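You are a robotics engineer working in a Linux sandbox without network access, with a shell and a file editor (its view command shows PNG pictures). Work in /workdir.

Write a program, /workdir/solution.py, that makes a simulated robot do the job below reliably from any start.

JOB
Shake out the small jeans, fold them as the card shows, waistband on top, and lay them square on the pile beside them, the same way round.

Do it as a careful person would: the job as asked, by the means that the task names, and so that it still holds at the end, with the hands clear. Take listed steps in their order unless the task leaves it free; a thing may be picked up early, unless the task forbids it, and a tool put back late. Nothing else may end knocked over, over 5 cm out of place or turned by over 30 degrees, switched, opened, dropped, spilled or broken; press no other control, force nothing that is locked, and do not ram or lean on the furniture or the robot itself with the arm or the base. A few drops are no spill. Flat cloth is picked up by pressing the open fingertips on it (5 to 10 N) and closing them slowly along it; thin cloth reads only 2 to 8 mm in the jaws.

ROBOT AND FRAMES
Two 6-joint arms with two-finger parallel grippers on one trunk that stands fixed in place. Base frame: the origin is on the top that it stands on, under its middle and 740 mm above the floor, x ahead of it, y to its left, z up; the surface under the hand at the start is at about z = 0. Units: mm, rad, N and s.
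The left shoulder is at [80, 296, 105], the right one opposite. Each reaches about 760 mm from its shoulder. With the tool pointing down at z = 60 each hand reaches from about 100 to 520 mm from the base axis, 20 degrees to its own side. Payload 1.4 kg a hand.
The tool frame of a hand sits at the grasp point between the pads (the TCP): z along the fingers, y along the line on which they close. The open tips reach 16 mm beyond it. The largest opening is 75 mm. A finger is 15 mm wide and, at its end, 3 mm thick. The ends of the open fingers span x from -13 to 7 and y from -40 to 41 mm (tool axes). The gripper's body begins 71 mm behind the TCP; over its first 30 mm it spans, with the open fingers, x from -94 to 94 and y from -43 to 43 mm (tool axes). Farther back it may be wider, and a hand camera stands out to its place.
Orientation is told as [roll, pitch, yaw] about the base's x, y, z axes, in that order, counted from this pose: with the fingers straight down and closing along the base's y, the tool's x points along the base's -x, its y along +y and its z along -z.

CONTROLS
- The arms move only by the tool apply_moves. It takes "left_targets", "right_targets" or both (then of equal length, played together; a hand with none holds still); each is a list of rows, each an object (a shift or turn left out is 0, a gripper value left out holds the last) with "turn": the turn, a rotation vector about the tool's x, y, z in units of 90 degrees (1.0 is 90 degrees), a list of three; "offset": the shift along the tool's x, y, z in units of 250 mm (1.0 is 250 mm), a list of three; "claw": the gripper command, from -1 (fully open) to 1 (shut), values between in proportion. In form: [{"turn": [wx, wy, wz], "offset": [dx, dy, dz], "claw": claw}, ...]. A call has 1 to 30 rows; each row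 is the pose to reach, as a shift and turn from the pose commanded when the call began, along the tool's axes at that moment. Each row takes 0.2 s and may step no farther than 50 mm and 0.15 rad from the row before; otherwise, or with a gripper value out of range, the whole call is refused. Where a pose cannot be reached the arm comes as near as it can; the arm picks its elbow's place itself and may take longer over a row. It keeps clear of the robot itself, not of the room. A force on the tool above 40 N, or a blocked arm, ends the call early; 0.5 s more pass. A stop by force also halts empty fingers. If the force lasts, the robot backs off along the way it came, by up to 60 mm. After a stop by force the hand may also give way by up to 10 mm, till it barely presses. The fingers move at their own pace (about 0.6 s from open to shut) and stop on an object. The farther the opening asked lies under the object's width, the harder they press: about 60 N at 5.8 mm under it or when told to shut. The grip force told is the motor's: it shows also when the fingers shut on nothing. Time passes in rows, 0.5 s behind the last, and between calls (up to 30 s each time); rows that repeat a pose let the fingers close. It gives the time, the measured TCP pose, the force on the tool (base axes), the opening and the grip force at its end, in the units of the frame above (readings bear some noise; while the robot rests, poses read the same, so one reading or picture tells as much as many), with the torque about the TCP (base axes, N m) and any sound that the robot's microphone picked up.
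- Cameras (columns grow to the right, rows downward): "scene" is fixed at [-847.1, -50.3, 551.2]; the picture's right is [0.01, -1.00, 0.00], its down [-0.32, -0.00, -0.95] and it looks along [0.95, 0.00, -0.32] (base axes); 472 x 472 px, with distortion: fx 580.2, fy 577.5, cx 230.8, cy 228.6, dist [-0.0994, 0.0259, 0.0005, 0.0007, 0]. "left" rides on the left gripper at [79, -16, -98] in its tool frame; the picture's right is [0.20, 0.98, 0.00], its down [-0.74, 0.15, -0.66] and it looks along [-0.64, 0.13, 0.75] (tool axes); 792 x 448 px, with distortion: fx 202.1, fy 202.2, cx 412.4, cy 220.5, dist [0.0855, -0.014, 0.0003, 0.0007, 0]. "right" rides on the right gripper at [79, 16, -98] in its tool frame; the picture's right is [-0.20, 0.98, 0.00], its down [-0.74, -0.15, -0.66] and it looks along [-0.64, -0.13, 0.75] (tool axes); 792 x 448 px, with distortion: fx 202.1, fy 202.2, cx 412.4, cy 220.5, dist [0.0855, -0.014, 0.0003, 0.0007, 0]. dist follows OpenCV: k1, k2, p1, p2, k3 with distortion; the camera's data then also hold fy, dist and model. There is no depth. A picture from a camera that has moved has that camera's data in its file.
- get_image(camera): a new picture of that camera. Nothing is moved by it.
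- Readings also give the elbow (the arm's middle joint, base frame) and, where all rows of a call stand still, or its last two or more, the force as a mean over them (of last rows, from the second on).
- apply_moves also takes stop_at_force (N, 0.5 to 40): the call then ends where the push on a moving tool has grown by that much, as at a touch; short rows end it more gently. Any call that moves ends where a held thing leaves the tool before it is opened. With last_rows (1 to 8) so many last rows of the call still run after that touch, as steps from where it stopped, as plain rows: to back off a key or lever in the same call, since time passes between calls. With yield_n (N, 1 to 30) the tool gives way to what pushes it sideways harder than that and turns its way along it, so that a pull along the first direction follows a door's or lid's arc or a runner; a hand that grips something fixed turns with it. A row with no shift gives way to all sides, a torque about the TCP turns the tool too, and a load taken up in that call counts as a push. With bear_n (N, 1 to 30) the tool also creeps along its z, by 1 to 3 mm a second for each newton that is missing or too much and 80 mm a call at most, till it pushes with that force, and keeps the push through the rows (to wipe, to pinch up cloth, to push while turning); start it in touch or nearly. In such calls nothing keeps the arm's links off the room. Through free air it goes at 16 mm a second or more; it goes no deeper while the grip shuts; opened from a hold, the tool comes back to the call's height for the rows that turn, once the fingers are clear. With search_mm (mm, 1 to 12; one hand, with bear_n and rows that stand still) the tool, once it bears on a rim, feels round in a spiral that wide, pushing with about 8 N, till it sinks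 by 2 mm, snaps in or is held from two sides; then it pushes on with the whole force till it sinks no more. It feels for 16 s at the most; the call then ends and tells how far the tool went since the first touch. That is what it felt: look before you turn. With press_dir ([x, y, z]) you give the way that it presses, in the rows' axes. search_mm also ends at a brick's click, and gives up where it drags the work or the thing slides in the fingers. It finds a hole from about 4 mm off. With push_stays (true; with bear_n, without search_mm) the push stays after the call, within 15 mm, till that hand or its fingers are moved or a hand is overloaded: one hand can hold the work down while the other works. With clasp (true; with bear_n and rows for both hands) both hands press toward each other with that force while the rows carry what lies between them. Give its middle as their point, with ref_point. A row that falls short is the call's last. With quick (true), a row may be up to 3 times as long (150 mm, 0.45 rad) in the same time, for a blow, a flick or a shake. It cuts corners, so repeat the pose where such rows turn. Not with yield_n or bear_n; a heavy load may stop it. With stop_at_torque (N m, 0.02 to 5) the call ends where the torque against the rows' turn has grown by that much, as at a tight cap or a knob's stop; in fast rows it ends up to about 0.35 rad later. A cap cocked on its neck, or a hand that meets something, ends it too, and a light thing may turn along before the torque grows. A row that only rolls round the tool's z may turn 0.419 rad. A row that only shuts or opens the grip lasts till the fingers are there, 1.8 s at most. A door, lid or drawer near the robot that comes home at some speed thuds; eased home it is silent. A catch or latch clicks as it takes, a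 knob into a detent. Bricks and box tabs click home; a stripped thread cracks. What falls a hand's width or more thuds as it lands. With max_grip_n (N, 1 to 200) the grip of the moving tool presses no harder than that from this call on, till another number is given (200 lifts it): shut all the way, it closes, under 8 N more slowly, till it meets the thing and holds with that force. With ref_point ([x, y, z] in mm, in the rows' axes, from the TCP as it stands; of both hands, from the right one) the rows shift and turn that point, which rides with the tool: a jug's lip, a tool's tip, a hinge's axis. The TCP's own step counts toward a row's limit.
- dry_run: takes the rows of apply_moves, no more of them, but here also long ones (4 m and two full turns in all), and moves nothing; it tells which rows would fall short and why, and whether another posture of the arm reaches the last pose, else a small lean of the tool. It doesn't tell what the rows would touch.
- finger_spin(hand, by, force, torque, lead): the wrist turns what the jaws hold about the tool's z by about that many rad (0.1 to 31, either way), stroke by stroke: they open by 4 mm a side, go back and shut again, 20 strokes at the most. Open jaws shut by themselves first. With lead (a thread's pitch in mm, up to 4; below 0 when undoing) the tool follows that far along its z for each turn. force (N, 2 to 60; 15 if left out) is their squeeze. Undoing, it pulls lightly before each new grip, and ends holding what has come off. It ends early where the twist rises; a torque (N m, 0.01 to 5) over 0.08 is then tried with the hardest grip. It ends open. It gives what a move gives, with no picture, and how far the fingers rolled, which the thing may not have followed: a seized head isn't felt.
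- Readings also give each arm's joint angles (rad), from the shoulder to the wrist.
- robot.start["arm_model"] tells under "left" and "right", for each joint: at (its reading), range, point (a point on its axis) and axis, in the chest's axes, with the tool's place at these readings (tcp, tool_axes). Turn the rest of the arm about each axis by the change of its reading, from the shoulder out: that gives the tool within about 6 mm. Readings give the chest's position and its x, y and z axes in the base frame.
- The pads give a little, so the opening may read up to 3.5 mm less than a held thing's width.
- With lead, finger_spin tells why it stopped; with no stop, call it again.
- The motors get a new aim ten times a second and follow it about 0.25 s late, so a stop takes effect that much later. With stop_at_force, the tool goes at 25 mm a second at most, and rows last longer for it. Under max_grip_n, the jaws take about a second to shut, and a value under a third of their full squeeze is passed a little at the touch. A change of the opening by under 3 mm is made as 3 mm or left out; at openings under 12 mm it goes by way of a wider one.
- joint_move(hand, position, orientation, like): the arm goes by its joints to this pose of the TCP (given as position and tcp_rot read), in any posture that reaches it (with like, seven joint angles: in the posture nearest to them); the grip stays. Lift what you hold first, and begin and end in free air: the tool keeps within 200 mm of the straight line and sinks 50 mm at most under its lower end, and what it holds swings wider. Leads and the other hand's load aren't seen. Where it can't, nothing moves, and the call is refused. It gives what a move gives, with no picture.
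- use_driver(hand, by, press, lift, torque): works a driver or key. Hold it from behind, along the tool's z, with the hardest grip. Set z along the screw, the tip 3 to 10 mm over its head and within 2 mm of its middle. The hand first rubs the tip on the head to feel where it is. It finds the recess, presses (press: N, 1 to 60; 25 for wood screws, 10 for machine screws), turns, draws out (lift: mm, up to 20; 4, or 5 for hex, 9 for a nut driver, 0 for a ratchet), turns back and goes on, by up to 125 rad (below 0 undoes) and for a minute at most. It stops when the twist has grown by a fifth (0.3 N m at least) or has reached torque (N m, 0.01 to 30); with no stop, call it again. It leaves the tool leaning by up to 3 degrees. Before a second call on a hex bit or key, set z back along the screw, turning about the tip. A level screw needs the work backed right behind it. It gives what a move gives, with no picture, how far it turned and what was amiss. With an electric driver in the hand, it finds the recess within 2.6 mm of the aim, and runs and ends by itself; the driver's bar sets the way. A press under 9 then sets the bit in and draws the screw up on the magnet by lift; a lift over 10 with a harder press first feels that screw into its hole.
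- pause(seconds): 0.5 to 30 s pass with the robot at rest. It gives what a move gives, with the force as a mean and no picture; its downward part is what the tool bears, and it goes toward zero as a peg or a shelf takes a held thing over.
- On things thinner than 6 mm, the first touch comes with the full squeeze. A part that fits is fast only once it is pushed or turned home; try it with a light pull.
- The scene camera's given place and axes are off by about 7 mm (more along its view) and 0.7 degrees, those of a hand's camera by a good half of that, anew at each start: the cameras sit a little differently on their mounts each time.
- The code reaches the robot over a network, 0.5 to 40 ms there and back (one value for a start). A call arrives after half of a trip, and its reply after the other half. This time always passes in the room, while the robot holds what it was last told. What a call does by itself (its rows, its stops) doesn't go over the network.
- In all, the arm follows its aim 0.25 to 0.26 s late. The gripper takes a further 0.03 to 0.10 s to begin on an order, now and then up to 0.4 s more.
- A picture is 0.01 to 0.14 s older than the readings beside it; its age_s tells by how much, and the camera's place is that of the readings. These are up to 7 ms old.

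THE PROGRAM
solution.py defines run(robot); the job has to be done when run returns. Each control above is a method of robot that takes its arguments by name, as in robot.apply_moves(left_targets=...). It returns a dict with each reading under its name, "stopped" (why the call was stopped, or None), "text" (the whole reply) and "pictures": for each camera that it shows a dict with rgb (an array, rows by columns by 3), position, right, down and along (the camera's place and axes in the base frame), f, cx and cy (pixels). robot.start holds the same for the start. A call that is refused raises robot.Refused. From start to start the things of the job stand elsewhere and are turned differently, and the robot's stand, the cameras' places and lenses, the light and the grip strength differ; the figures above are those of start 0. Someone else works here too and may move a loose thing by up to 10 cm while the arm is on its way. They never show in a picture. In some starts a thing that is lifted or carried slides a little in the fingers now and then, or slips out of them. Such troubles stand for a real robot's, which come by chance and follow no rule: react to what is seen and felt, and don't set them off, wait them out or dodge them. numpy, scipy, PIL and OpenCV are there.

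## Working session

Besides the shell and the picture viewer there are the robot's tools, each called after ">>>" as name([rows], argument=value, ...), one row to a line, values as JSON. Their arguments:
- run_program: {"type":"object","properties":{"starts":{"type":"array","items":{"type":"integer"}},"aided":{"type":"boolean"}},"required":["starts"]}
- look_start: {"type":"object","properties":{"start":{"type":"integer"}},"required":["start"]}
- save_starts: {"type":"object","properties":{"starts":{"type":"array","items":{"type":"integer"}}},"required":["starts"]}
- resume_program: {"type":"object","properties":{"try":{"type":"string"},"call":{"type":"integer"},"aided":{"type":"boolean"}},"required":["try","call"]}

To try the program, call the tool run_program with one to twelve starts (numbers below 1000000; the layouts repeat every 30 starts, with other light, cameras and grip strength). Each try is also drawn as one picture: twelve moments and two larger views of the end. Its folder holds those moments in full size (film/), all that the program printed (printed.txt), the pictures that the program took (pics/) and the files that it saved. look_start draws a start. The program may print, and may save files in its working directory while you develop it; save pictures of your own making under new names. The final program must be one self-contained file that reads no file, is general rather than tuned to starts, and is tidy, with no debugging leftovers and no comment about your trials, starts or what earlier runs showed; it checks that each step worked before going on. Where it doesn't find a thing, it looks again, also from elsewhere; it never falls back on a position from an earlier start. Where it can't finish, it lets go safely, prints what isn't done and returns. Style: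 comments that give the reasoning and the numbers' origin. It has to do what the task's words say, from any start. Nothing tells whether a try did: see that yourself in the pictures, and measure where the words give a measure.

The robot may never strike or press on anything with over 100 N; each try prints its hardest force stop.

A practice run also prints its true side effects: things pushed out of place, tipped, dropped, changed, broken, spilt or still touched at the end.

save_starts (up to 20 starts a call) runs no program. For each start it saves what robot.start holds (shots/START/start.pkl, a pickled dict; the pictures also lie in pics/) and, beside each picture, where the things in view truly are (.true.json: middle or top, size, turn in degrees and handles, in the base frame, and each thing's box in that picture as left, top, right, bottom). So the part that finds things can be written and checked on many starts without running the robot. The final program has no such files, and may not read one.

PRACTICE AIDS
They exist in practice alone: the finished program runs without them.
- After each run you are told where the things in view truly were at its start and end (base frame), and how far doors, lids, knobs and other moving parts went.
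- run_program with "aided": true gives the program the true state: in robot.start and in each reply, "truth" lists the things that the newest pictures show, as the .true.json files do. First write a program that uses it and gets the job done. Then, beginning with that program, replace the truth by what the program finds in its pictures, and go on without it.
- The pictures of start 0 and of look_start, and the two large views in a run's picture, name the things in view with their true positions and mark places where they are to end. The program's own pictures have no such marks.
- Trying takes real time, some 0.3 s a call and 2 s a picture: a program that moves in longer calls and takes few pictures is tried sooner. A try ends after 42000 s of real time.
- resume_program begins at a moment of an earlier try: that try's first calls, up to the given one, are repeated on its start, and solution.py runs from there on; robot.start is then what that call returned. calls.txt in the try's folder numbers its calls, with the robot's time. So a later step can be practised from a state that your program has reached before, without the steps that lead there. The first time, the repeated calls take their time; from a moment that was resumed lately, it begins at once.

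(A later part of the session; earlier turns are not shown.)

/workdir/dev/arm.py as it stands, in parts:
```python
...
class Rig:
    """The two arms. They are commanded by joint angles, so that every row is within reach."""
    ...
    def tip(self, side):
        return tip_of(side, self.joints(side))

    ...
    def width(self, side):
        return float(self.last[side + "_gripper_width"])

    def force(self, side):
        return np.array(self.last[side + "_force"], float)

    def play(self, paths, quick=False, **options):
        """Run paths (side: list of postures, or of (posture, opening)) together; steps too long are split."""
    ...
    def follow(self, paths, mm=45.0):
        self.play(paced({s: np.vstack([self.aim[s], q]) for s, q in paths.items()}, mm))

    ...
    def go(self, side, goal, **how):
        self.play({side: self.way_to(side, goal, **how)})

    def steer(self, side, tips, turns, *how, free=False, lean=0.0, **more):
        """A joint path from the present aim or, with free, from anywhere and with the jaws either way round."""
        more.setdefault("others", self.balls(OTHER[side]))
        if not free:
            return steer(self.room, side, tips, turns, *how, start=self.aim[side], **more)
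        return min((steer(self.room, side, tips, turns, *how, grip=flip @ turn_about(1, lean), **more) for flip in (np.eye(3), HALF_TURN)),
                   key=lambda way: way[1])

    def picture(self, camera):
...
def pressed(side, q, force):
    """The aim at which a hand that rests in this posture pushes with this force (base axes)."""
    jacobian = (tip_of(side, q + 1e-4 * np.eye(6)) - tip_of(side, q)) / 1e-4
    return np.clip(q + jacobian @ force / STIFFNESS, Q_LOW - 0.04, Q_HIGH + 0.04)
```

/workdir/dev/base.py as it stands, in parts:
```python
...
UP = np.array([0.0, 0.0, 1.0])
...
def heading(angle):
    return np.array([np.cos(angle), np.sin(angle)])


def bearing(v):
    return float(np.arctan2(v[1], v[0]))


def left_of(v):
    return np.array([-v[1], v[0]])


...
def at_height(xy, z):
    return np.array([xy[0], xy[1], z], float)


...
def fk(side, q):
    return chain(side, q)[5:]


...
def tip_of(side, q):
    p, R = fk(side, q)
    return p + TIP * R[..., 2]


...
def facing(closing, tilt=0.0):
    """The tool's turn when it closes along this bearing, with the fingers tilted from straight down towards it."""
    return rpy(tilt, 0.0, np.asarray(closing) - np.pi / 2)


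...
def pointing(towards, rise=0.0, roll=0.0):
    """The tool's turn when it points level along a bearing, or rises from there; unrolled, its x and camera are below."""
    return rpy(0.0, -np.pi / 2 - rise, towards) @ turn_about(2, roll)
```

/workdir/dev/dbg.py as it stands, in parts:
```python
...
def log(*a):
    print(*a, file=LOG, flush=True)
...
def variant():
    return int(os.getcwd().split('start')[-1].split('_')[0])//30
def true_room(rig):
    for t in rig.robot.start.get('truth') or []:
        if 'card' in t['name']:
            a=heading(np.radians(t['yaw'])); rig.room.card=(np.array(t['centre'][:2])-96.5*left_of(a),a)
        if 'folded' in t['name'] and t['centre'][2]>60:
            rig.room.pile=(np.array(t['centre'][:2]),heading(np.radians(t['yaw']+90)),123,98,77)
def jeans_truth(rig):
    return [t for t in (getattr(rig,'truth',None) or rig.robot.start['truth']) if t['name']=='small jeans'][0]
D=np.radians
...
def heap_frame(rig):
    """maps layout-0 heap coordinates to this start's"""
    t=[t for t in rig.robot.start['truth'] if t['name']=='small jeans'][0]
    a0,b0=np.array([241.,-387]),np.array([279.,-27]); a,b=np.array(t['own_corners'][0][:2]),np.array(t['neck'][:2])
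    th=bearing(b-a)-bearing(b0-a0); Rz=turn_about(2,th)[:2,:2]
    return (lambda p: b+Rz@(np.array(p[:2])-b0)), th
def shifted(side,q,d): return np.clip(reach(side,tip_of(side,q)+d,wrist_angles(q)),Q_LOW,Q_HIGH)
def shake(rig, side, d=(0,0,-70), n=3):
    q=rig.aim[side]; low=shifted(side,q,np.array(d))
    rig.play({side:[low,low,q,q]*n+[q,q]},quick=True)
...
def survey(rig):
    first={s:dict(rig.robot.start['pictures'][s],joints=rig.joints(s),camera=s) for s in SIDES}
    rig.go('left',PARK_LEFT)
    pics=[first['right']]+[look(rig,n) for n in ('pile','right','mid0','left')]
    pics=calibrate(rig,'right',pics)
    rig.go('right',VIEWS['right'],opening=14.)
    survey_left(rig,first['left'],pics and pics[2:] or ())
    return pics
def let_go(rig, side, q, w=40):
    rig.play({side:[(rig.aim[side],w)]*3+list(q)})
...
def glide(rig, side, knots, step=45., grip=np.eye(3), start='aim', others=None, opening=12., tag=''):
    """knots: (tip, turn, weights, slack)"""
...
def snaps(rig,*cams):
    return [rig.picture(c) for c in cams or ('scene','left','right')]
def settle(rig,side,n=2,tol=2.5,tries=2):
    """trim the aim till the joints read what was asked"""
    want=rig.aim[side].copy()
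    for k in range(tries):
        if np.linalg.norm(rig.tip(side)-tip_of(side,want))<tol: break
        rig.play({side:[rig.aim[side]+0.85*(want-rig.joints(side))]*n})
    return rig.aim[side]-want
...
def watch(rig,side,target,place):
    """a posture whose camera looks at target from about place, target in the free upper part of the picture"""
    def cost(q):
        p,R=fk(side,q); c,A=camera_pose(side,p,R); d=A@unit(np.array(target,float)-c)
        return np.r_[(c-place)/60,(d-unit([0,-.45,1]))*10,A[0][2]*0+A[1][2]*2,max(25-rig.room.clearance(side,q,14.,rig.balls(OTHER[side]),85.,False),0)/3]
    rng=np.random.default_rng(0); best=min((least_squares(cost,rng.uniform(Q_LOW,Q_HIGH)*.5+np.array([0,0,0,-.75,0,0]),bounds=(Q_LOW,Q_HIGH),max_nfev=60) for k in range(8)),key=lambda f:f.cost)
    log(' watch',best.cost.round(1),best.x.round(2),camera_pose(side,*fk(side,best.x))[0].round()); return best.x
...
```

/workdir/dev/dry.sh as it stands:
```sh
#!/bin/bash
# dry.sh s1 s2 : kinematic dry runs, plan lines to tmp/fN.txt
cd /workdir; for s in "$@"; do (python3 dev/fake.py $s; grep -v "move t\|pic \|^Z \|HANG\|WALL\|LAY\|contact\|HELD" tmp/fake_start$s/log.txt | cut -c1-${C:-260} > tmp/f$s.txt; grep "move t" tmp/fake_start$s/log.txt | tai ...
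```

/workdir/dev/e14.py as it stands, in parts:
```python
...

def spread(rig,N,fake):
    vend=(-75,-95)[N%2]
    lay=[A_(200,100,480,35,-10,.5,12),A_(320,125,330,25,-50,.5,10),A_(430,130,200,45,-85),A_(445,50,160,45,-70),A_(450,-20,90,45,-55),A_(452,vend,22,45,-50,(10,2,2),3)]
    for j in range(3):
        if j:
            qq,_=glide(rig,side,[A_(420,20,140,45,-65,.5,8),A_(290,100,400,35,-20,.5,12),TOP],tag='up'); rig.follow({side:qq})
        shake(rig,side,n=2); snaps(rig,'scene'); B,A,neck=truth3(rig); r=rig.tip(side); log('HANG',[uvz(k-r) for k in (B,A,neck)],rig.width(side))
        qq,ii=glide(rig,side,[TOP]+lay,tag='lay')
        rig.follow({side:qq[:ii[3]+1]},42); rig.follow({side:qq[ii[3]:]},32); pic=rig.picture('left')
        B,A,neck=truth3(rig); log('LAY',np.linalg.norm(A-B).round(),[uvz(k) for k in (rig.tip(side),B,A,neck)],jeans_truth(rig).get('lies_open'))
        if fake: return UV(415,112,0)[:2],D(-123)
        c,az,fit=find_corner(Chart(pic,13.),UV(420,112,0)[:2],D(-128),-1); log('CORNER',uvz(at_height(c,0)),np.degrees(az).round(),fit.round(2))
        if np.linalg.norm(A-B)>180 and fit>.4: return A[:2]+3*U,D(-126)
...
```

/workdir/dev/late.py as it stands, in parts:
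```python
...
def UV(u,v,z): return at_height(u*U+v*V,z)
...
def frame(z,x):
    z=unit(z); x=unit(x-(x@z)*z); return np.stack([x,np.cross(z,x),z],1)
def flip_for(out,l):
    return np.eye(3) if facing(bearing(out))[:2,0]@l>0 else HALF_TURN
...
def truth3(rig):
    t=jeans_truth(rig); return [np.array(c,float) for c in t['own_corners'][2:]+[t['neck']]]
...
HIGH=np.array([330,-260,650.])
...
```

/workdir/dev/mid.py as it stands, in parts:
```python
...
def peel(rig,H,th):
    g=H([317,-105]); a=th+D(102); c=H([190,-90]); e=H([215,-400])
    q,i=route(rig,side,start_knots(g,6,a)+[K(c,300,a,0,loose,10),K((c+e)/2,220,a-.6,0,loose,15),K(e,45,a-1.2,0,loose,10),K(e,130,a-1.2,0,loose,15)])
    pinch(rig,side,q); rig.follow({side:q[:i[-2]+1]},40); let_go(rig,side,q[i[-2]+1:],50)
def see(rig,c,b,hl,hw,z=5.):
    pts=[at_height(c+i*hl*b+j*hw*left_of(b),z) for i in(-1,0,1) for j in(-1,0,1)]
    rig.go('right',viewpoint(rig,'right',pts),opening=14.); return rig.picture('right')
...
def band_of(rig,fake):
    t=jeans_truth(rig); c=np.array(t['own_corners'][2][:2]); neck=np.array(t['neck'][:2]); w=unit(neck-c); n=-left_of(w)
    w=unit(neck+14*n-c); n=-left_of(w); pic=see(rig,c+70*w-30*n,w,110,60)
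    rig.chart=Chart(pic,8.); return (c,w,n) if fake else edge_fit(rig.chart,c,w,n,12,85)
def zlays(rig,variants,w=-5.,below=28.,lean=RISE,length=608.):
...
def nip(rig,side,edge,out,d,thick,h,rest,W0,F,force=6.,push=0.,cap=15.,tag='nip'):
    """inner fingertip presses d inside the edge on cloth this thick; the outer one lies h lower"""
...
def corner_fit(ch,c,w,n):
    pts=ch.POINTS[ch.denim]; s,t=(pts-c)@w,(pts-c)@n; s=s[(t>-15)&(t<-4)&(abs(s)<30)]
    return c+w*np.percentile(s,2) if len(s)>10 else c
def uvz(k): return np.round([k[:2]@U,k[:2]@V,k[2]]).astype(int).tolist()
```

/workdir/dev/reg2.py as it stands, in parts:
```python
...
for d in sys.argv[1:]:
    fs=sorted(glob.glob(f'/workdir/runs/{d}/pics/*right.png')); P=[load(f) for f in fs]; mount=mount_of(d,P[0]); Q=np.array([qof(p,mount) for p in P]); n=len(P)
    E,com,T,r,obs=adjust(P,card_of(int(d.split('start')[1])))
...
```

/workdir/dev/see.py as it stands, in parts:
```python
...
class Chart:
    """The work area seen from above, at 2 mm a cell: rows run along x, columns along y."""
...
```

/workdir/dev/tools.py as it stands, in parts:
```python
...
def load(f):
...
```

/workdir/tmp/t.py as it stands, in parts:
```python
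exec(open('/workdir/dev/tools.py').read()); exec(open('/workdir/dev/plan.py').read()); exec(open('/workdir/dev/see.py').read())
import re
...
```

View /workdir/tmp/a.png

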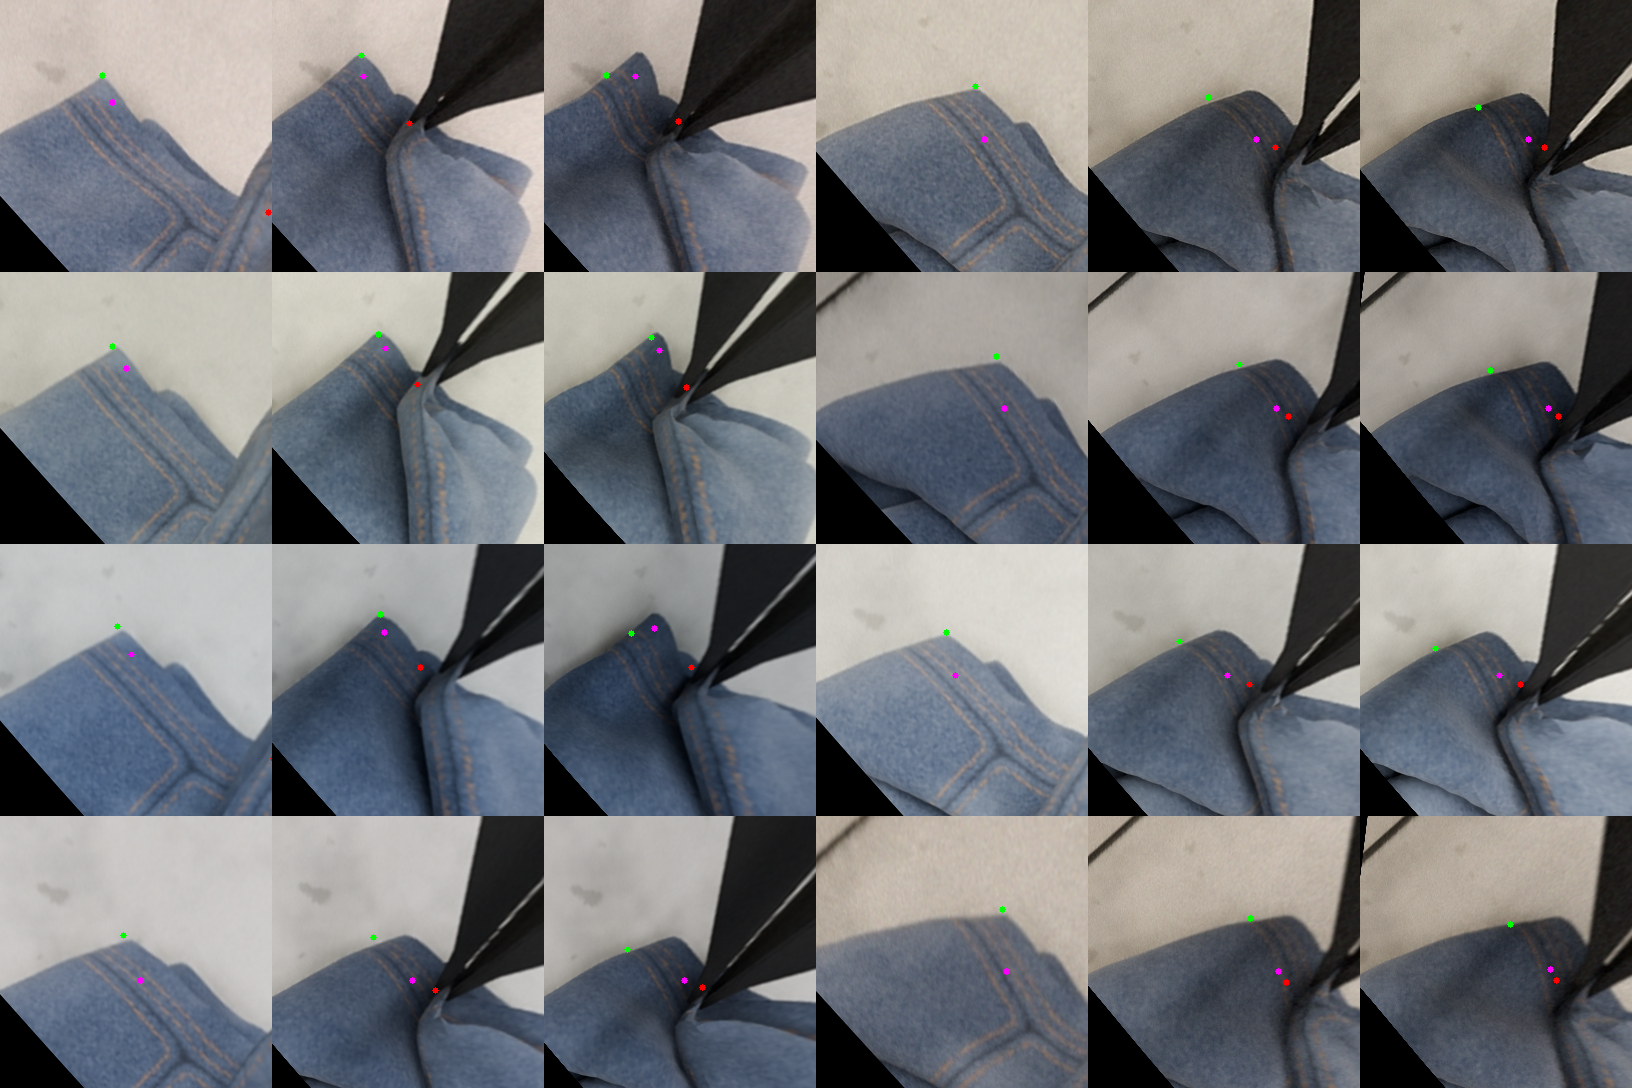

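```bash
cd /workdir; cat > dev/e15.py <<'E'

def A_(u,v,z,az,rise,w=(3,1,1),sl=6,roll=90): return (UV(u,v,z),pointing(D(az),D(rise),D(roll)),w,sl)
TOP=A_(140,85,670,50,10,2)
def take_corner(rig,c,w,n,sg,d,h,s=12.):
    out=-w*np.cos(D(sg))+n*np.sin(D(sg)); g=at_height(c,0); az=bearing(w); T=TOP[0]
    rest=[(g*.75+T*.25+10*UP,pointing(az,D(-65),D(90)),.4,10),(g*.35+T*.65+20*UP,pointing((az+D(50))/2,D(-15),D(90)),.4,12),TOP]
    return nip(rig,side,c-s*n+d*np.tan(D(sg))*n*.5,out,d,4.,h,rest,d+24,flip_for(out,-n),tag='B')
def tip_corner(pic,near,b,l,z=9.,within=55.):
    """outermost denim along the diagonal; edges measured just beside it"""
    ch=Chart(pic,z); light=ch.rgb.sum(-1); m=ch.denim&(light>.2*np.percentile(light[ch.seen],80))
    m=ndimage.binary_opening(m,iterations=2); P=ch.POINTS[m]; P=P[np.linalg.norm(P-near,axis=1)<within]
    if len(P)<30: return near
    sb,sl=(P-near)@b,(P-near)@l; k=(sb+.7*sl).argmin(); db,dl=sb-sb[k],sl-sl[k]
    eb=np.percentile(sb[(dl>10)&(dl<26)],3); el=np.percentile(sl[(db>6)&(db<16)],3)
    return near+eb*b+el*l
def spread(rig,N,fake):
    lay=[A_(200,95,480,35,-10,.5,12),A_(320,105,330,25,-50,.5,10),A_(430,105,200,45,-85),A_(445,25,160,45,-70),A_(452,-45,90,45,-55),A_(455,-98,22,45,-50,(10,2,2),3)]
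    shake(rig,side,n=2); snaps(rig,'scene'); B,A,neck=truth3(rig); r=rig.tip(side); log('HANG',[uvz(k-r) for k in (B,A,neck)],rig.width(side))
    qq,ii=glide(rig,side,[TOP]+lay,tag='lay')
    rig.follow({side:qq[:ii[3]+1]},42); rig.follow({side:qq[ii[3]:]},32); pic=rig.picture('left')
    B,A,neck=truth3(rig); log('LAY',np.linalg.norm(A-B).round(),[uvz(k) for k in (rig.tip(side),B,A,neck)],jeans_truth(rig).get('lies_open'))
def regrip(rig,skew,d,s,fake,h=6.,thick=8.,force=6.,push=0.):
    az=D(-130); b=heading(az); l=-left_of(b); out=-b*np.cos(skew)+l*np.sin(skew); F=flip_for(out,l); W0=d+26.; end=1.4*thick
    def at(I,w,th,yaw=out):
        R=facing(bearing(yaw),-th); return I+R[:,1]*w/2,R@F
    g=tip_of(side,rig.aim[side]); c=UV(432,112,0)[:2]; firm=(8,.3,.3)
    M=lambda k,z:at_height(g[:2]+(c+s*l+d*b-g[:2])*k,z)
    q,i=glide(rig,side,[(*at(M(.15,75),0,D(-25),-b),firm,5),(*at(M(.55,105),0,0,-b),firm,5)],tag='back'); rig.follow({side:q},30)
    def look(tag,c):
        pic=rig.picture(side); c=c if fake else tip_corner(pic,c,b,l); log('SEEN',tag,uvz(at_height(c,0)),[uvz(k) for k in [rig.tip(side)]+truth3(rig)]); return c
    c=look(1,c)
    q,i=glide(rig,side,[(*at(M(.8,85),0,0),firm,4),(*at(M(.97,55),0,0),(20,2,2),2)],tag='back'); rig.follow({side:q},30); c=look(2,c)
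    I=at_height(c+s*l+d*b,thick); G=at_height(I,0); tilt=lambda w:min(np.arcsin(min(1,h/w)),D(22))
    rest=[(G+150*UP+at_height(l*30,0),frame(at_height(b*.3-l*.5,-1),at_height(l,-.3)),.5,8),((G+HIGH)/2+30*UP,pointing(D(-10),D(-10)),.5,12),(HIGH,pointing(D(-10),max(skew,D(22))),3,5)]
    opens=np.r_[np.arange(16,W0-3,9.),W0]; shuts=np.arange(W0,0,-8.)[1:]
    poses=[at(I+24*UP,4,0),at(I+10*UP,4,0),at(I,4,0)]+[at(I,w-3,D(-9)*k) for w,k in zip(opens,np.linspace(.3,1,len(opens)))]+[at(I,W0,0),at(I,W0,tilt(W0))]+[at(I,max(w+3,end),tilt(max(w+3,end))) for w in shuts]
    qs,cost=steer(rig.room,side,[a[0] for a in poses],[a[1] for a in poses],100,.5,None,None,12.); log(' regrip cost',cost)
    rig.follow({side:qs[:1]},20); rig.play({side:[qs[0]]}); off=settle(rig,side,tol=2.); look(3,c)
    J=lambda k,a,f=force,p=0.:pressed(side,shifted(side,a,fk(side,a)[1][:,0]*0.7*(-1)**k)+off,at_height(-out*p*f,-f))
    err=lambda a:np.round([(e:=rig.tip(side)-tip_of(side,a))[:2]@out,e[:2]@left_of(out),e[2]],1)
    rig.play({side:[qs[1]+off,qs[2]+off,J(0,qs[2],force-1)]}); log('  contact err',err(qs[2]),rig.force(side)); look(4,c)
    n=len(opens)+5
    rig.play({side:[(J(k,a),w) for k,(a,w) in enumerate(zip(qs[3:n],np.r_[opens,W0,W0]))]}); log('  open err',err(qs[n-1]),rig.force(side)); look(5,c)
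    rows=[(J(k,a,force,push),w) for k,(a,w) in enumerate(zip(qs[n:],shuts))]+[(J(len(shuts),qs[-1]),0.),J(len(shuts)+1,qs[-1])]
    try: rig.play({side:rows})
    except Trouble as e:
        log('  trouble',e); rig.play({side:[(rows[-2][0],0.),rows[-1]]})
    log('HELD both',rig.width(side),'err',err(qs[-1])); look(6,c)
    p,R=poses[-1]; q,i=glide(rig,side,[(p+5*UP,R,30,1),(p+45*UP,R,5,2)]+rest,start=qs[-1],tag='hoist'); return q
@guarded
def run(robot):
    rig = Rig(robot); true_room(rig); N=variant()%12; fake='fake' in os.getcwd()
    survey(rig); H,th=heap_frame(rig)
    peel(rig,H,th)
    rig.go("left",watch(rig,"left",(300,-230,150),np.array([230,200,430.])),opening=14.)
    for k in range(3):
        c,w,n=band_of(rig,fake)
        if not fake: c=corner_fit(rig.chart,c,w,n)
        q,i=take_corner(rig,c,w,n,0,(28,35)[N%2],1.5,s=14.)
        if rig.width(side)>1.5: break
        let_go(rig,side,q[1:2])
    else: return
    rig.follow({side:q}); spread(rig,N,fake); skew=D(15*(N//4))
    q=regrip(rig,skew,(26,34)[N//2%2],16.,fake); rig.follow({side:q})
    Z=[(35,110,45),(15,110,45),(35,95,70)]; zlays(rig,[Z[N%3],Z[(N+1)%3]],lean=skew)
    m,v=rig.room.pile[:2]; see(rig,m,v,150,125,100.); snaps(rig,'scene'); log('END',jeans_truth(rig))
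E
bash dev/mk.sh base.py plan.py arm.py vis.py see.py view.py cal.py dbg.py late.py mid.py e15.py; bash dev/dry.sh 8 352; tail -17 tmp/f8.txt;  tail -17 tmp/f352.txt
cat > tmp/v.py <<'E'
exec(open('/workdir/dev/tools.py').read()); exec(open('/workdir/dev/see.py').read())
src=open('/workdir/dev/e15.py').read(); exec(src[src.index('def tip_corner'):src.index('def spread')])
U=heading(-np.pi/4);V=heading(np.pi/4); rows=[]; b=heading(np.radians(-130)); l=-left_of(b)
for s in (8,78,190,42,175,210,248,352):
    d=f'/workdir/runs/020_start{s}'; fs=[f for f in sorted(glob.glob(d+'/pics/*right.png')) if '/000_' not in f]; c=432*U+137*V; o=[]
    for k in (7,8,9):
        c=tip_corner(load(fs[k]),c,b,l); o.append((round(c@U),round(c@V)))
    print(s,o)
E
python3 tmp/v.py
```

```text
 plan back right 0.7 tip err [0, 0] axes err [[2, 6, 6], [2, 32, 32]]
SEEN 1 [432, 112, 0] [[435, 2, 105], [321, 105, 8], [204, 88, 2], [245, 163, 3]]
 plan back right 1.0 tip err [0, 0] axes err [[2, 21, 21], [1, 12, 12]]
SEEN 2 [432, 112, 0] [[419, 79, 55], [321, 105, 8], [204, 88, 2], [245, 163, 3]]
 regrip cost 0.3895542679547499
SEEN 3 [432, 112, 0] [[418, 87, 32], [321, 105, 8], [204, 88, 2], [245, 163, 3]]
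SEEN 4 [432, 112, 0] [[418, 83, 0], [321, 105, 8], [204, 88, 2], [245, 163, 3]]
  open err [ -1.1  -1.4 -11.3] [-1.  -0.4  0.3]
SEEN 5 [432, 112, 0] [[418, 109, -6], [321, 105, 8], [204, 88, 2], [245, 163, 3]]
SEEN 6 [432, 112, 0] [[423, 99, -8], [321, 105, 8], [204, 88, 2], [245, 163, 3]]
 plan hoist right 1.6 tip err [0, 0, 0, 0, 0] axes err [[0, 0, 0], [3, 2, 4], [7, 10, 8], [11, 5, 12], [2, 2, 2]]
 watch 0.0 [-0.67 -0.06 -0.17 -0.99  0.68 -1.39] [190.  20. 470.]
 plan zlay right 20.3 tip err [0, 0, 0, 0, 0, 0, 0, 0, 0, 0, 0, 0, 0] axes err [[24, 5, 24], [36, 0, 36], [21, 1, 21], [22, 1, 22], [19, 4, 19], [10, 1, 10], [4, 4, 4], [2, 2, 1], [1, 1, 1], [1, 1, 1], [2, 2, 1], [1, 1, 1], [4, 6, 7]]
 plan zlay right 24.4 tip err [0, 0, 1, 0, 0, 0, 0, 0, 0, 0, 0, 0, 0, 0, 0] axes err [[6, 7, 2], [7, 6, 3], [42, 7, 43], [36, 1, 36], [26, 1, 27], [27, 1, 27], [19, 4, 19], [10, 1, 10], [4, 4, 4], [2, 2, 1], [1, 1, 1], [1, 1, 1], [2, 2, 1], [1, 1, 1], [4, 6, 7
 view [-0.75  0.4  -0.97 -0.27 -0.82  0.97] [3.46] [ 358. -407.  462.]
END {'name': 'small jeans', 'centre': [217.0, -124.0, 19.0], 'corners': [[65.0, -23.0, 20.0], [230.0, -415.0, 10.0], [328.0, -378.0, 9.0], [272.0, -9.0, 30.0]], 'top_z': 74.0, 'own_corners': [[230.0, -415.0, 10.0], [313.0, -148.0, 5.0], [301.0, -153.0, 8.0], [
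78 move t 129.0 wall 25 | tip [467, -465, 397] F [-1.0, -0.4, 0.3] w 14.0 
 plan back right 0.7 tip err [0, 0] axes err [[2, 6, 6], [2, 32, 31]]
SEEN 1 [432, 112, 0] [[435, -2, 105], [321, 120, 8], [204, 105, 2], [246, 180, 3]]
 plan back right 1.0 tip err [0, 0] axes err [[5, 19, 19], [1, 10, 10]]
SEEN 2 [432, 112, 0] [[420, 71, 55], [321, 120, 8], [204, 105, 2], [246, 180, 3]]
 regrip cost 0.27424914523969324
SEEN 3 [432, 112, 0] [[418, 78, 32], [321, 120, 8], [204, 105, 2], [246, 180, 3]]
SEEN 4 [432, 112, 0] [[418, 77, 0], [321, 120, 8], [204, 105, 2], [246, 180, 3]]
  open err [  0.1  -1.4 -10.4] [-0.6  0.  -0.7]
SEEN 5 [432, 112, 0] [[403, 102, -5], [321, 120, 8], [204, 105, 2], [246, 180, 3]]
SEEN 6 [432, 112, 0] [[414, 88, -7], [321, 120, 8], [204, 105, 2], [246, 180, 3]]
 plan hoist right 1.7 tip err [0, 0, 0, 0, 0] axes err [[0, 0, 0], [3, 2, 3], [14, 17, 11], [8, 3, 9], [2, 2, 2]]
 watch 0.0 [-1.59 -0.01 -0.19 -0.98 -0.78  1.74] [190.  20. 470.]
 plan zlay right 4.6 tip err [0, 0, 0, 0, 0, 0, 0, 0, 0, 0, 0, 0, 0] axes err [[1, 5, 6], [6, 1, 6], [2, 1, 3], [1, 0, 1], [2, 1, 2], [0, 1, 1], [3, 3, 4], [2, 2, 1], [0, 1, 1], [1, 1, 1], [7, 6, 4], [2, 2, 3], [6, 9, 7]]
 plan zlay right 5.8 tip err [0, 0, 0, 0, 0, 0, 0, 0, 0, 0, 0, 0, 0, 0, 0] axes err [[10, 9, 4], [9, 6, 7], [12, 5, 13], [6, 2, 6], [2, 2, 3], [1, 0, 1], [2, 2, 3], [0, 1, 1], [3, 3, 4], [2, 2, 1], [0, 1, 1], [1, 1, 1], [7, 6, 4], [2, 2, 3], [6, 9, 7]]
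 view [-0.99  0.3  -0.84 -0.41 -0.91  1.38] [3.42] [ 327. -471.  516.]
END {'name': 'small jeans', 'centre': [228.0, -111.0, 19.0], 'corners': [[79.0, -7.0, 20.0], [234.0, -402.0, 10.0], [333.0, -368.0, 9.0], [286.0, 3.0, 30.0]], 'top_z': 74.0, 'own_corners': [[234.0, -402.0, 10.0], [323.0, -138.0, 5.0], [312.0, -142.0, 8.0], [21
78 move t 125.2 wall 23 | tip [420, -539, 437] F [-0.6, 0.0, -0.7] w 14.0 
8 [(424, 154), (429, 170), (429, 170)]
78 [(430, 149), (435, 159), (433, 160)]
190 [(430, 146), (432, 156), (430, 156)]
42 [(418, 130), (420, 134), (406, 142)]
175 [(416, 152), (423, 140), (421, 148)]
210 [(421, 157), (441, 140), (434, 145)]
248 [(402, 156), (426, 144), (416, 148)]Traceback (most recent call last):
  File "/workdir/tmp/v.py", line 7, in <module>
    c=tip_corner(load(fs[k]),c,b,l); o.append((round(c@U),round(c@V)))
  File "<string>", line 7, in tip_corner
    return _quantile_unchecked(
        a, q, axis, out, overwrite_input, method, keepdims, weights)
    return _ureduce(a,
                    func=_quantile_ureduce_func,
    ...<5 lines>...
                    overwrite_input=overwrite_input,
                    method=method)
    r = func(a, **kwargs)
    result = _quantile(arr,
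                       quantiles=q,
    ...<2 lines>...
                       out=out,
                       weights=wgt)
    slices_having_nans = np.isnan(arr[-1, ...])
                                  ~~~^^^^^^^^^
IndexError: index -1 is out of bounds for axis 0 with size 0
```

```bash
cd /workdir; python3 - <<'E'
s=open('/workdir/dev/e15.py').read()
a=s.index("    sb,sl=(P-near)@b"); e=s.index("def spread")
s=s[:a]+"    far=P@heading(D(-8)); return P[far>far.max()-3].mean(0)+4*heading(D(-8))\n"+s[e:]
open('/workdir/dev/e15.py','w').write(s)
E
sed -i 's/^src=/D=np.radians; src=/' tmp/v.py; python3 tmp/v.py; bash dev/mk.sh base.py plan.py arm.py vis.py see.py view.py cal.py dbg.py late.py mid.py e15.py
```

```text
8 [(428, 153), (431, 169), (434, 169)]
78 [(434, 144), (438, 157), (438, 157)]
190 [(433, 139), (434, 153), (435, 154)]
42 [(420, 118), (423, 121), (410, 128)]
175 [(448, 121), (452, 114), (431, 127)]
210 [(458, 112), (459, 113), (446, 120)]
248 [(435, 131), (439, 134), (433, 139)]
352 [(456, 105), (451, 105), (433, 120)]
```

>>> run_program(starts=[8,42,78,112,144,175,190,210,248,282,318,352], aided=true)

```text
start 8: the program ran to its end; ended at 145 s after 83 calls; force stops 0; side effects: none; picture: runs/021_start8/film.png
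truly, at the start (base frame, mm): small jeans middle [217.0, -124.0, 19.0], its own corners (two of the hem, then the upper outer ends) [[230.0, -415.0, 10.0], [313.0, -148.0, 5.0], [301.0, -153.0, 8.0], [206.0, -82.0, 2.0]], the middle of its top edge [288.0, -58.0, 3.0], 39% lying open; folded small jeans middle [529.0, -516.0, 64.0], turned -45.0 degrees; folded small jeans middle [520.0, -519.0, 39.0], turned -44.0 degrees; jeans folding card middle [588.0, -82.0, 133.0], turned -44.0 degrees; folded small jeans middle [531.0, -516.0, 13.0], turned -46.0 degrees
truly, at the end (base frame, mm): small jeans middle [514.0, -528.0, 88.0], its own corners (two of the hem, then the upper outer ends) [[416.0, -599.0, 2.0], [377.0, -587.0, 6.0], [602.0, -425.0, 113.0], [591.0, -417.0, 99.0]], the middle of its top edge [653.0, -514.0, 112.0], 26% lying open; folded small jeans middle [529.0, -516.0, 64.0], turned -45.0 degrees; folded small jeans middle [520.0, -519.0, 39.0], turned -44.0 degrees; folded small jeans middle [531.0, -516.0, 13.0], turned -46.0 degrees; jeans folding card middle [588.0, -82.0, 133.0], turned -44.0 degrees

start 42: the program ran to its end; ended at 151 s after 84 calls; force stops 0; side effects: none; picture: runs/021_start42/film.png
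truly, at the start (base frame, mm): small jeans middle [217.0, -128.0, 19.0], its own corners (two of the hem, then the upper outer ends) [[225.0, -419.0, 10.0], [312.0, -153.0, 5.0], [301.0, -158.0, 8.0], [207.0, -86.0, 2.0]], the middle of its top edge [290.0, -63.0, 3.0], 39% lying open; folded small jeans middle [529.0, -516.0, 64.0], turned -45.0 degrees; folded small jeans middle [520.0, -519.0, 39.0], turned -44.0 degrees; folded small jeans middle [531.0, -516.0, 13.0], turned -46.0 degrees; jeans folding card middle [578.0, -46.0, 133.0], turned -45.0 degrees
truly, at the end (base frame, mm): small jeans middle [502.0, -528.0, 86.0], its own corners (two of the hem, then the upper outer ends) [[417.0, -624.0, 2.0], [366.0, -605.0, 9.0], [584.0, -406.0, 109.0], [580.0, -420.0, 85.0]], the middle of its top edge [631.0, -496.0, 114.0], 28% lying open; folded small jeans middle [529.0, -516.0, 64.0], turned -45.0 degrees; folded small jeans middle [520.0, -519.0, 39.0], turned -44.0 degrees; folded small jeans middle [531.0, -516.0, 13.0], turned -46.0 degrees; jeans folding card middle [578.0, -46.0, 133.0], turned -45.0 degrees

start 78: the program ran to its end; ended at 151 s after 83 calls; force stops 0; side effects: none; picture: runs/021_start78/film.png
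truly, at the start (base frame, mm): small jeans middle [207.0, -163.0, 19.0], its own corners (two of the hem, then the upper outer ends) [[234.0, -453.0, 10.0], [304.0, -182.0, 5.0], [293.0, -188.0, 8.0], [194.0, -122.0, 2.0]], the middle of its top edge [275.0, -94.0, 3.0], 39% lying open; folded small jeans middle [494.0, -481.0, 64.0], turned -45.0 degrees; folded small jeans middle [484.0, -484.0, 39.0], turned -44.0 degrees; folded small jeans middle [495.0, -481.0, 13.0], turned -46.0 degrees; jeans folding card middle [532.0, -3.0, 133.0], turned -45.0 degrees
truly, at the end (base frame, mm): small jeans middle [460.0, -484.0, 90.0], its own corners (two of the hem, then the upper outer ends) [[355.0, -551.0, 4.0], [327.0, -581.0, 11.0], [566.0, -402.0, 127.0], [557.0, -400.0, 103.0]], the middle of its top edge [597.0, -492.0, 87.0], 24% lying open; folded small jeans middle [494.0, -481.0, 64.0], turned -45.0 degrees; folded small jeans middle [484.0, -484.0, 39.0], turned -44.0 degrees; folded small jeans middle [495.0, -481.0, 13.0], turned -46.0 degrees; jeans folding card middle [532.0, -3.0, 133.0], turned -45.0 degrees

start 112: the program ran to its end; ended at 156 s after 84 calls; force stops 0; side effects: none; picture: runs/021_start112/film.png
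truly, at the start (base frame, mm): small jeans middle [228.0, -111.0, 19.0], its own corners (two of the hem, then the upper outer ends) [[234.0, -402.0, 10.0], [323.0, -138.0, 5.0], [312.0, -142.0, 8.0], [219.0, -70.0, 2.0]], the middle of its top edge [301.0, -47.0, 3.0], 39% lying open; folded small jeans middle [494.0, -481.0, 64.0], turned -45.0 degrees; folded small jeans middle [484.0, -484.0, 39.0], turned -44.0 degrees; jeans folding card middle [532.0, -91.0, 133.0], turned -49.0 degrees; folded small jeans middle [495.0, -481.0, 13.0], turned -46.0 degrees
truly, at the end (base frame, mm): small jeans middle [459.0, -481.0, 88.0], its own corners (two of the hem, then the upper outer ends) [[349.0, -531.0, 3.0], [325.0, -567.0, 23.0], [559.0, -383.0, 117.0], [555.0, -388.0, 86.0]], the middle of its top edge [598.0, -471.0, 110.0], 23% lying open; folded small jeans middle [494.0, -481.0, 64.0], turned -45.0 degrees; folded small jeans middle [484.0, -484.0, 39.0], turned -44.0 degrees; folded small jeans middle [495.0, -481.0, 13.0], turned -46.0 degrees; jeans folding card middle [532.0, -91.0, 133.0], turned -49.0 degrees

start 144: the program ran to its end; ended at 148 s after 85 calls; force stops 0; side effects: none; picture: runs/021_start144/film.png
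truly, at the start (base frame, mm): small jeans middle [217.0, -162.0, 19.0], its own corners (two of the hem, then the upper outer ends) [[269.0, -448.0, 10.0], [316.0, -172.0, 5.0], [305.0, -179.0, 8.0], [201.0, -122.0, 2.0]], the middle of its top edge [279.0, -87.0, 3.0], 39% lying open; folded small jeans middle [494.0, -481.0, 64.0], turned -45.0 degrees; jeans folding card middle [530.0, -110.0, 133.0], turned -50.0 degrees; folded small jeans middle [484.0, -484.0, 39.0], turned -44.0 degrees; folded small jeans middle [495.0, -481.0, 13.0], turned -46.0 degrees
truly, at the end (base frame, mm): small jeans middle [470.0, -491.0, 87.0], its own corners (two of the hem, then the upper outer ends) [[341.0, -543.0, 4.0], [321.0, -561.0, 25.0], [562.0, -390.0, 115.0], [555.0, -382.0, 90.0]], the middle of its top edge [620.0, -479.0, 91.0], 24% lying open; folded small jeans middle [494.0, -481.0, 64.0], turned -45.0 degrees; folded small jeans middle [484.0, -484.0, 39.0], turned -44.0 degrees; folded small jeans middle [495.0, -481.0, 13.0], turned -46.0 degrees; jeans folding card middle [530.0, -110.0, 133.0], turned -50.0 degrees

start 175: the program ran to its end; ended at 150 s after 83 calls; force stops 0; side effects: none; picture: runs/021_start175/film.png
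truly, at the start (base frame, mm): small jeans middle [253.0, -143.0, 19.0], its own corners (two of the hem, then the upper outer ends) [[298.0, -430.0, 10.0], [351.0, -156.0, 5.0], [341.0, -162.0, 8.0], [239.0, -102.0, 2.0]], the middle of its top edge [317.0, -69.0, 3.0], 39% lying open; folded small jeans middle [494.0, -481.0, 64.0], turned -45.0 degrees; folded small jeans middle [484.0, -484.0, 39.0], turned -44.0 degrees; folded small jeans middle [495.0, -481.0, 13.0], turned -46.0 degrees; jeans folding card middle [540.0, -47.0, 133.0], turned -50.0 degrees
truly, at the end (base frame, mm): small jeans middle [467.0, -489.0, 91.0], its own corners (two of the hem, then the upper outer ends) [[368.0, -542.0, 4.0], [334.0, -567.0, 13.0], [556.0, -395.0, 129.0], [571.0, -403.0, 91.0]], the middle of its top edge [596.0, -487.0, 121.0], 23% lying open; folded small jeans middle [494.0, -481.0, 64.0], turned -45.0 degrees; jeans folding card middle [540.0, -47.0, 133.0], turned -50.0 degrees; folded small jeans middle [484.0, -484.0, 39.0], turned -44.0 degrees

start 190: the program ran to its end; ended at 153 s after 83 calls; force stops 0; side effects: none; picture: runs/021_start190/film.png
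truly, at the start (base frame, mm): small jeans middle [197.0, -152.0, 19.0], its own corners (two of the hem, then the upper outer ends) [[236.0, -440.0, 10.0], [295.0, -167.0, 5.0], [284.0, -173.0, 8.0], [183.0, -111.0, 2.0]], the middle of its top edge [263.0, -80.0, 3.0], 39% lying open; folded small jeans middle [494.0, -481.0, 64.0], turned -45.0 degrees; folded small jeans middle [484.0, -484.0, 39.0], turned -44.0 degrees; folded small jeans middle [495.0, -481.0, 13.0], turned -46.0 degrees; jeans folding card middle [477.0, 41.0, 133.0], turned -43.0 degrees
truly, at the end (base frame, mm): small jeans middle [478.0, -492.0, 91.0], its own corners (two of the hem, then the upper outer ends) [[352.0, -529.0, 27.0], [340.0, -573.0, 27.0], [572.0, -402.0, 117.0], [569.0, -397.0, 87.0]], the middle of its top edge [618.0, -485.0, 92.0], 23% lying open; folded small jeans middle [494.0, -481.0, 64.0], turned -45.0 degrees; folded small jeans middle [484.0, -484.0, 39.0], turned -44.0 degrees; folded small jeans middle [495.0, -481.0, 13.0], turned -46.0 degrees; jeans folding card middle [477.0, 41.0, 133.0], turned -43.0 degrees

start 210: the program ran to its end; ended at 147 s after 85 calls; force stops 0; side effects: none; picture: runs/021_start210/film.png
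truly, at the start (base frame, mm): small jeans middle [211.0, -97.0, 19.0], its own corners (two of the hem, then the upper outer ends) [[241.0, -387.0, 9.0], [308.0, -116.0, 5.0], [297.0, -121.0, 8.0], [198.0, -57.0, 2.0]], the middle of its top edge [279.0, -27.0, 3.0], 39% lying open; folded small jeans middle [459.0, -445.0, 64.0], turned -45.0 degrees; folded small jeans middle [449.0, -448.0, 39.0], turned -44.0 degrees; folded small jeans middle [460.0, -445.0, 13.0], turned -46.0 degrees; jeans folding card middle [509.0, -61.0, 133.0], turned -51.0 degrees
truly, at the end (base frame, mm): small jeans middle [430.0, -448.0, 93.0], its own corners (two of the hem, then the upper outer ends) [[358.0, -525.0, 24.0], [279.0, -515.0, 17.0], [530.0, -363.0, 137.0], [534.0, -392.0, 84.0]], the middle of its top edge [574.0, -431.0, 89.0], 22% lying open; folded small jeans middle [459.0, -445.0, 64.0], turned -45.0 degrees; folded small jeans middle [449.0, -448.0, 39.0], turned -44.0 degrees; folded small jeans middle [460.0, -445.0, 13.0], turned -46.0 degrees; jeans folding card middle [509.0, -61.0, 133.0], turned -51.0 degrees

start 248: the program ran to its end; ended at 146 s after 83 calls; force stops 0; side effects: none; picture: runs/021_start248/film.png
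truly, at the start (base frame, mm): small jeans middle [217.0, -124.0, 19.0], its own corners (two of the hem, then the upper outer ends) [[230.0, -415.0, 10.0], [313.0, -148.0, 5.0], [301.0, -153.0, 8.0], [206.0, -82.0, 2.0]], the middle of its top edge [288.0, -58.0, 3.0], 39% lying open; folded small jeans middle [529.0, -516.0, 64.0], turned -45.0 degrees; folded small jeans middle [520.0, -519.0, 39.0], turned -44.0 degrees; jeans folding card middle [588.0, -82.0, 133.0], turned -44.0 degrees; folded small jeans middle [531.0, -516.0, 13.0], turned -46.0 degrees
truly, at the end (base frame, mm): small jeans middle [515.0, -527.0, 97.0], its own corners (two of the hem, then the upper outer ends) [[457.0, -646.0, 26.0], [415.0, -580.0, 8.0], [609.0, -445.0, 134.0], [622.0, -435.0, 110.0]], the middle of its top edge [628.0, -548.0, 91.0], 21% lying open; folded small jeans middle [529.0, -516.0, 64.0], turned -45.0 degrees; folded small jeans middle [520.0, -519.0, 39.0], turned -44.0 degrees; folded small jeans middle [531.0, -516.0, 13.0], turned -46.0 degrees; jeans folding card middle [588.0, -82.0, 133.0], turned -44.0 degrees

start 282: the program ran to its end; ended at 150 s after 84 calls; force stops 0; side effects: none; picture: runs/021_start282/film.png
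truly, at the start (base frame, mm): small jeans middle [217.0, -128.0, 19.0], its own corners (two of the hem, then the upper outer ends) [[225.0, -419.0, 10.0], [312.0, -153.0, 5.0], [301.0, -158.0, 8.0], [207.0, -86.0, 2.0]], the middle of its top edge [290.0, -63.0, 3.0], 39% lying open; folded small jeans middle [529.0, -516.0, 64.0], turned -45.0 degrees; folded small jeans middle [520.0, -519.0, 39.0], turned -44.0 degrees; folded small jeans middle [531.0, -516.0, 13.0], turned -46.0 degrees; jeans folding card middle [578.0, -46.0, 133.0], turned -45.0 degrees
truly, at the end (base frame, mm): small jeans middle [511.0, -519.0, 92.0], its own corners (two of the hem, then the upper outer ends) [[373.0, -543.0, 51.0], [374.0, -592.0, 20.0], [572.0, -421.0, 132.0], [609.0, -407.0, 99.0]], the middle of its top edge [634.0, -503.0, 123.0], 23% lying open; folded small jeans middle [529.0, -516.0, 64.0], turned -45.0 degrees; jeans folding card middle [578.0, -46.0, 133.0], turned -45.0 degrees

start 318: the program ran to its end; ended at 153 s after 85 calls; force stops 0; side effects: none; picture: runs/021_start318/film.png
truly, at the start (base frame, mm): small jeans middle [207.0, -163.0, 19.0], its own corners (two of the hem, then the upper outer ends) [[234.0, -453.0, 10.0], [304.0, -182.0, 5.0], [293.0, -188.0, 8.0], [194.0, -122.0, 2.0]], the middle of its top edge [275.0, -94.0, 3.0], 39% lying open; folded small jeans middle [494.0, -481.0, 64.0], turned -45.0 degrees; folded small jeans middle [484.0, -484.0, 39.0], turned -44.0 degrees; folded small jeans middle [495.0, -481.0, 13.0], turned -46.0 degrees; jeans folding card middle [532.0, -3.0, 133.0], turned -45.0 degrees
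truly, at the end (base frame, mm): small jeans middle [478.0, -492.0, 91.0], its own corners (two of the hem, then the upper outer ends) [[358.0, -537.0, 25.0], [337.0, -582.0, 27.0], [550.0, -383.0, 124.0], [546.0, -366.0, 92.0]], the middle of its top edge [605.0, -465.0, 99.0], 22% lying open; folded small jeans middle [494.0, -481.0, 64.0], turned -45.0 degrees; folded small jeans middle [484.0, -484.0, 39.0], turned -44.0 degrees; folded small jeans middle [495.0, -481.0, 13.0], turned -46.0 degrees

start 352: the program ran to its end; ended at 150 s after 84 calls; force stops 0; side effects: none; picture: runs/021_start352/film.png
truly, at the start (base frame, mm): small jeans middle [228.0, -111.0, 19.0], its own corners (two of the hem, then the upper outer ends) [[234.0, -402.0, 10.0], [323.0, -138.0, 5.0], [312.0, -142.0, 8.0], [219.0, -70.0, 2.0]], the middle of its top edge [301.0, -47.0, 3.0], 39% lying open; folded small jeans middle [494.0, -481.0, 64.0], turned -45.0 degrees; folded small jeans middle [484.0, -484.0, 39.0], turned -44.0 degrees; jeans folding card middle [532.0, -91.0, 133.0], turned -49.0 degrees; folded small jeans middle [495.0, -481.0, 13.0], turned -46.0 degrees
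truly, at the end (base frame, mm): small jeans middle [481.0, -494.0, 91.0], its own corners (two of the hem, then the upper outer ends) [[359.0, -539.0, 37.0], [345.0, -603.0, 24.0], [542.0, -378.0, 128.0], [564.0, -365.0, 93.0]], the middle of its top edge [608.0, -455.0, 106.0], 23% lying open; folded small jeans middle [494.0, -481.0, 64.0], turned -45.0 degrees; folded small jeans middle [484.0, -484.0, 39.0], turned -44.0 degrees; folded small jeans middle [495.0, -481.0, 13.0], turned -46.0 degrees
```

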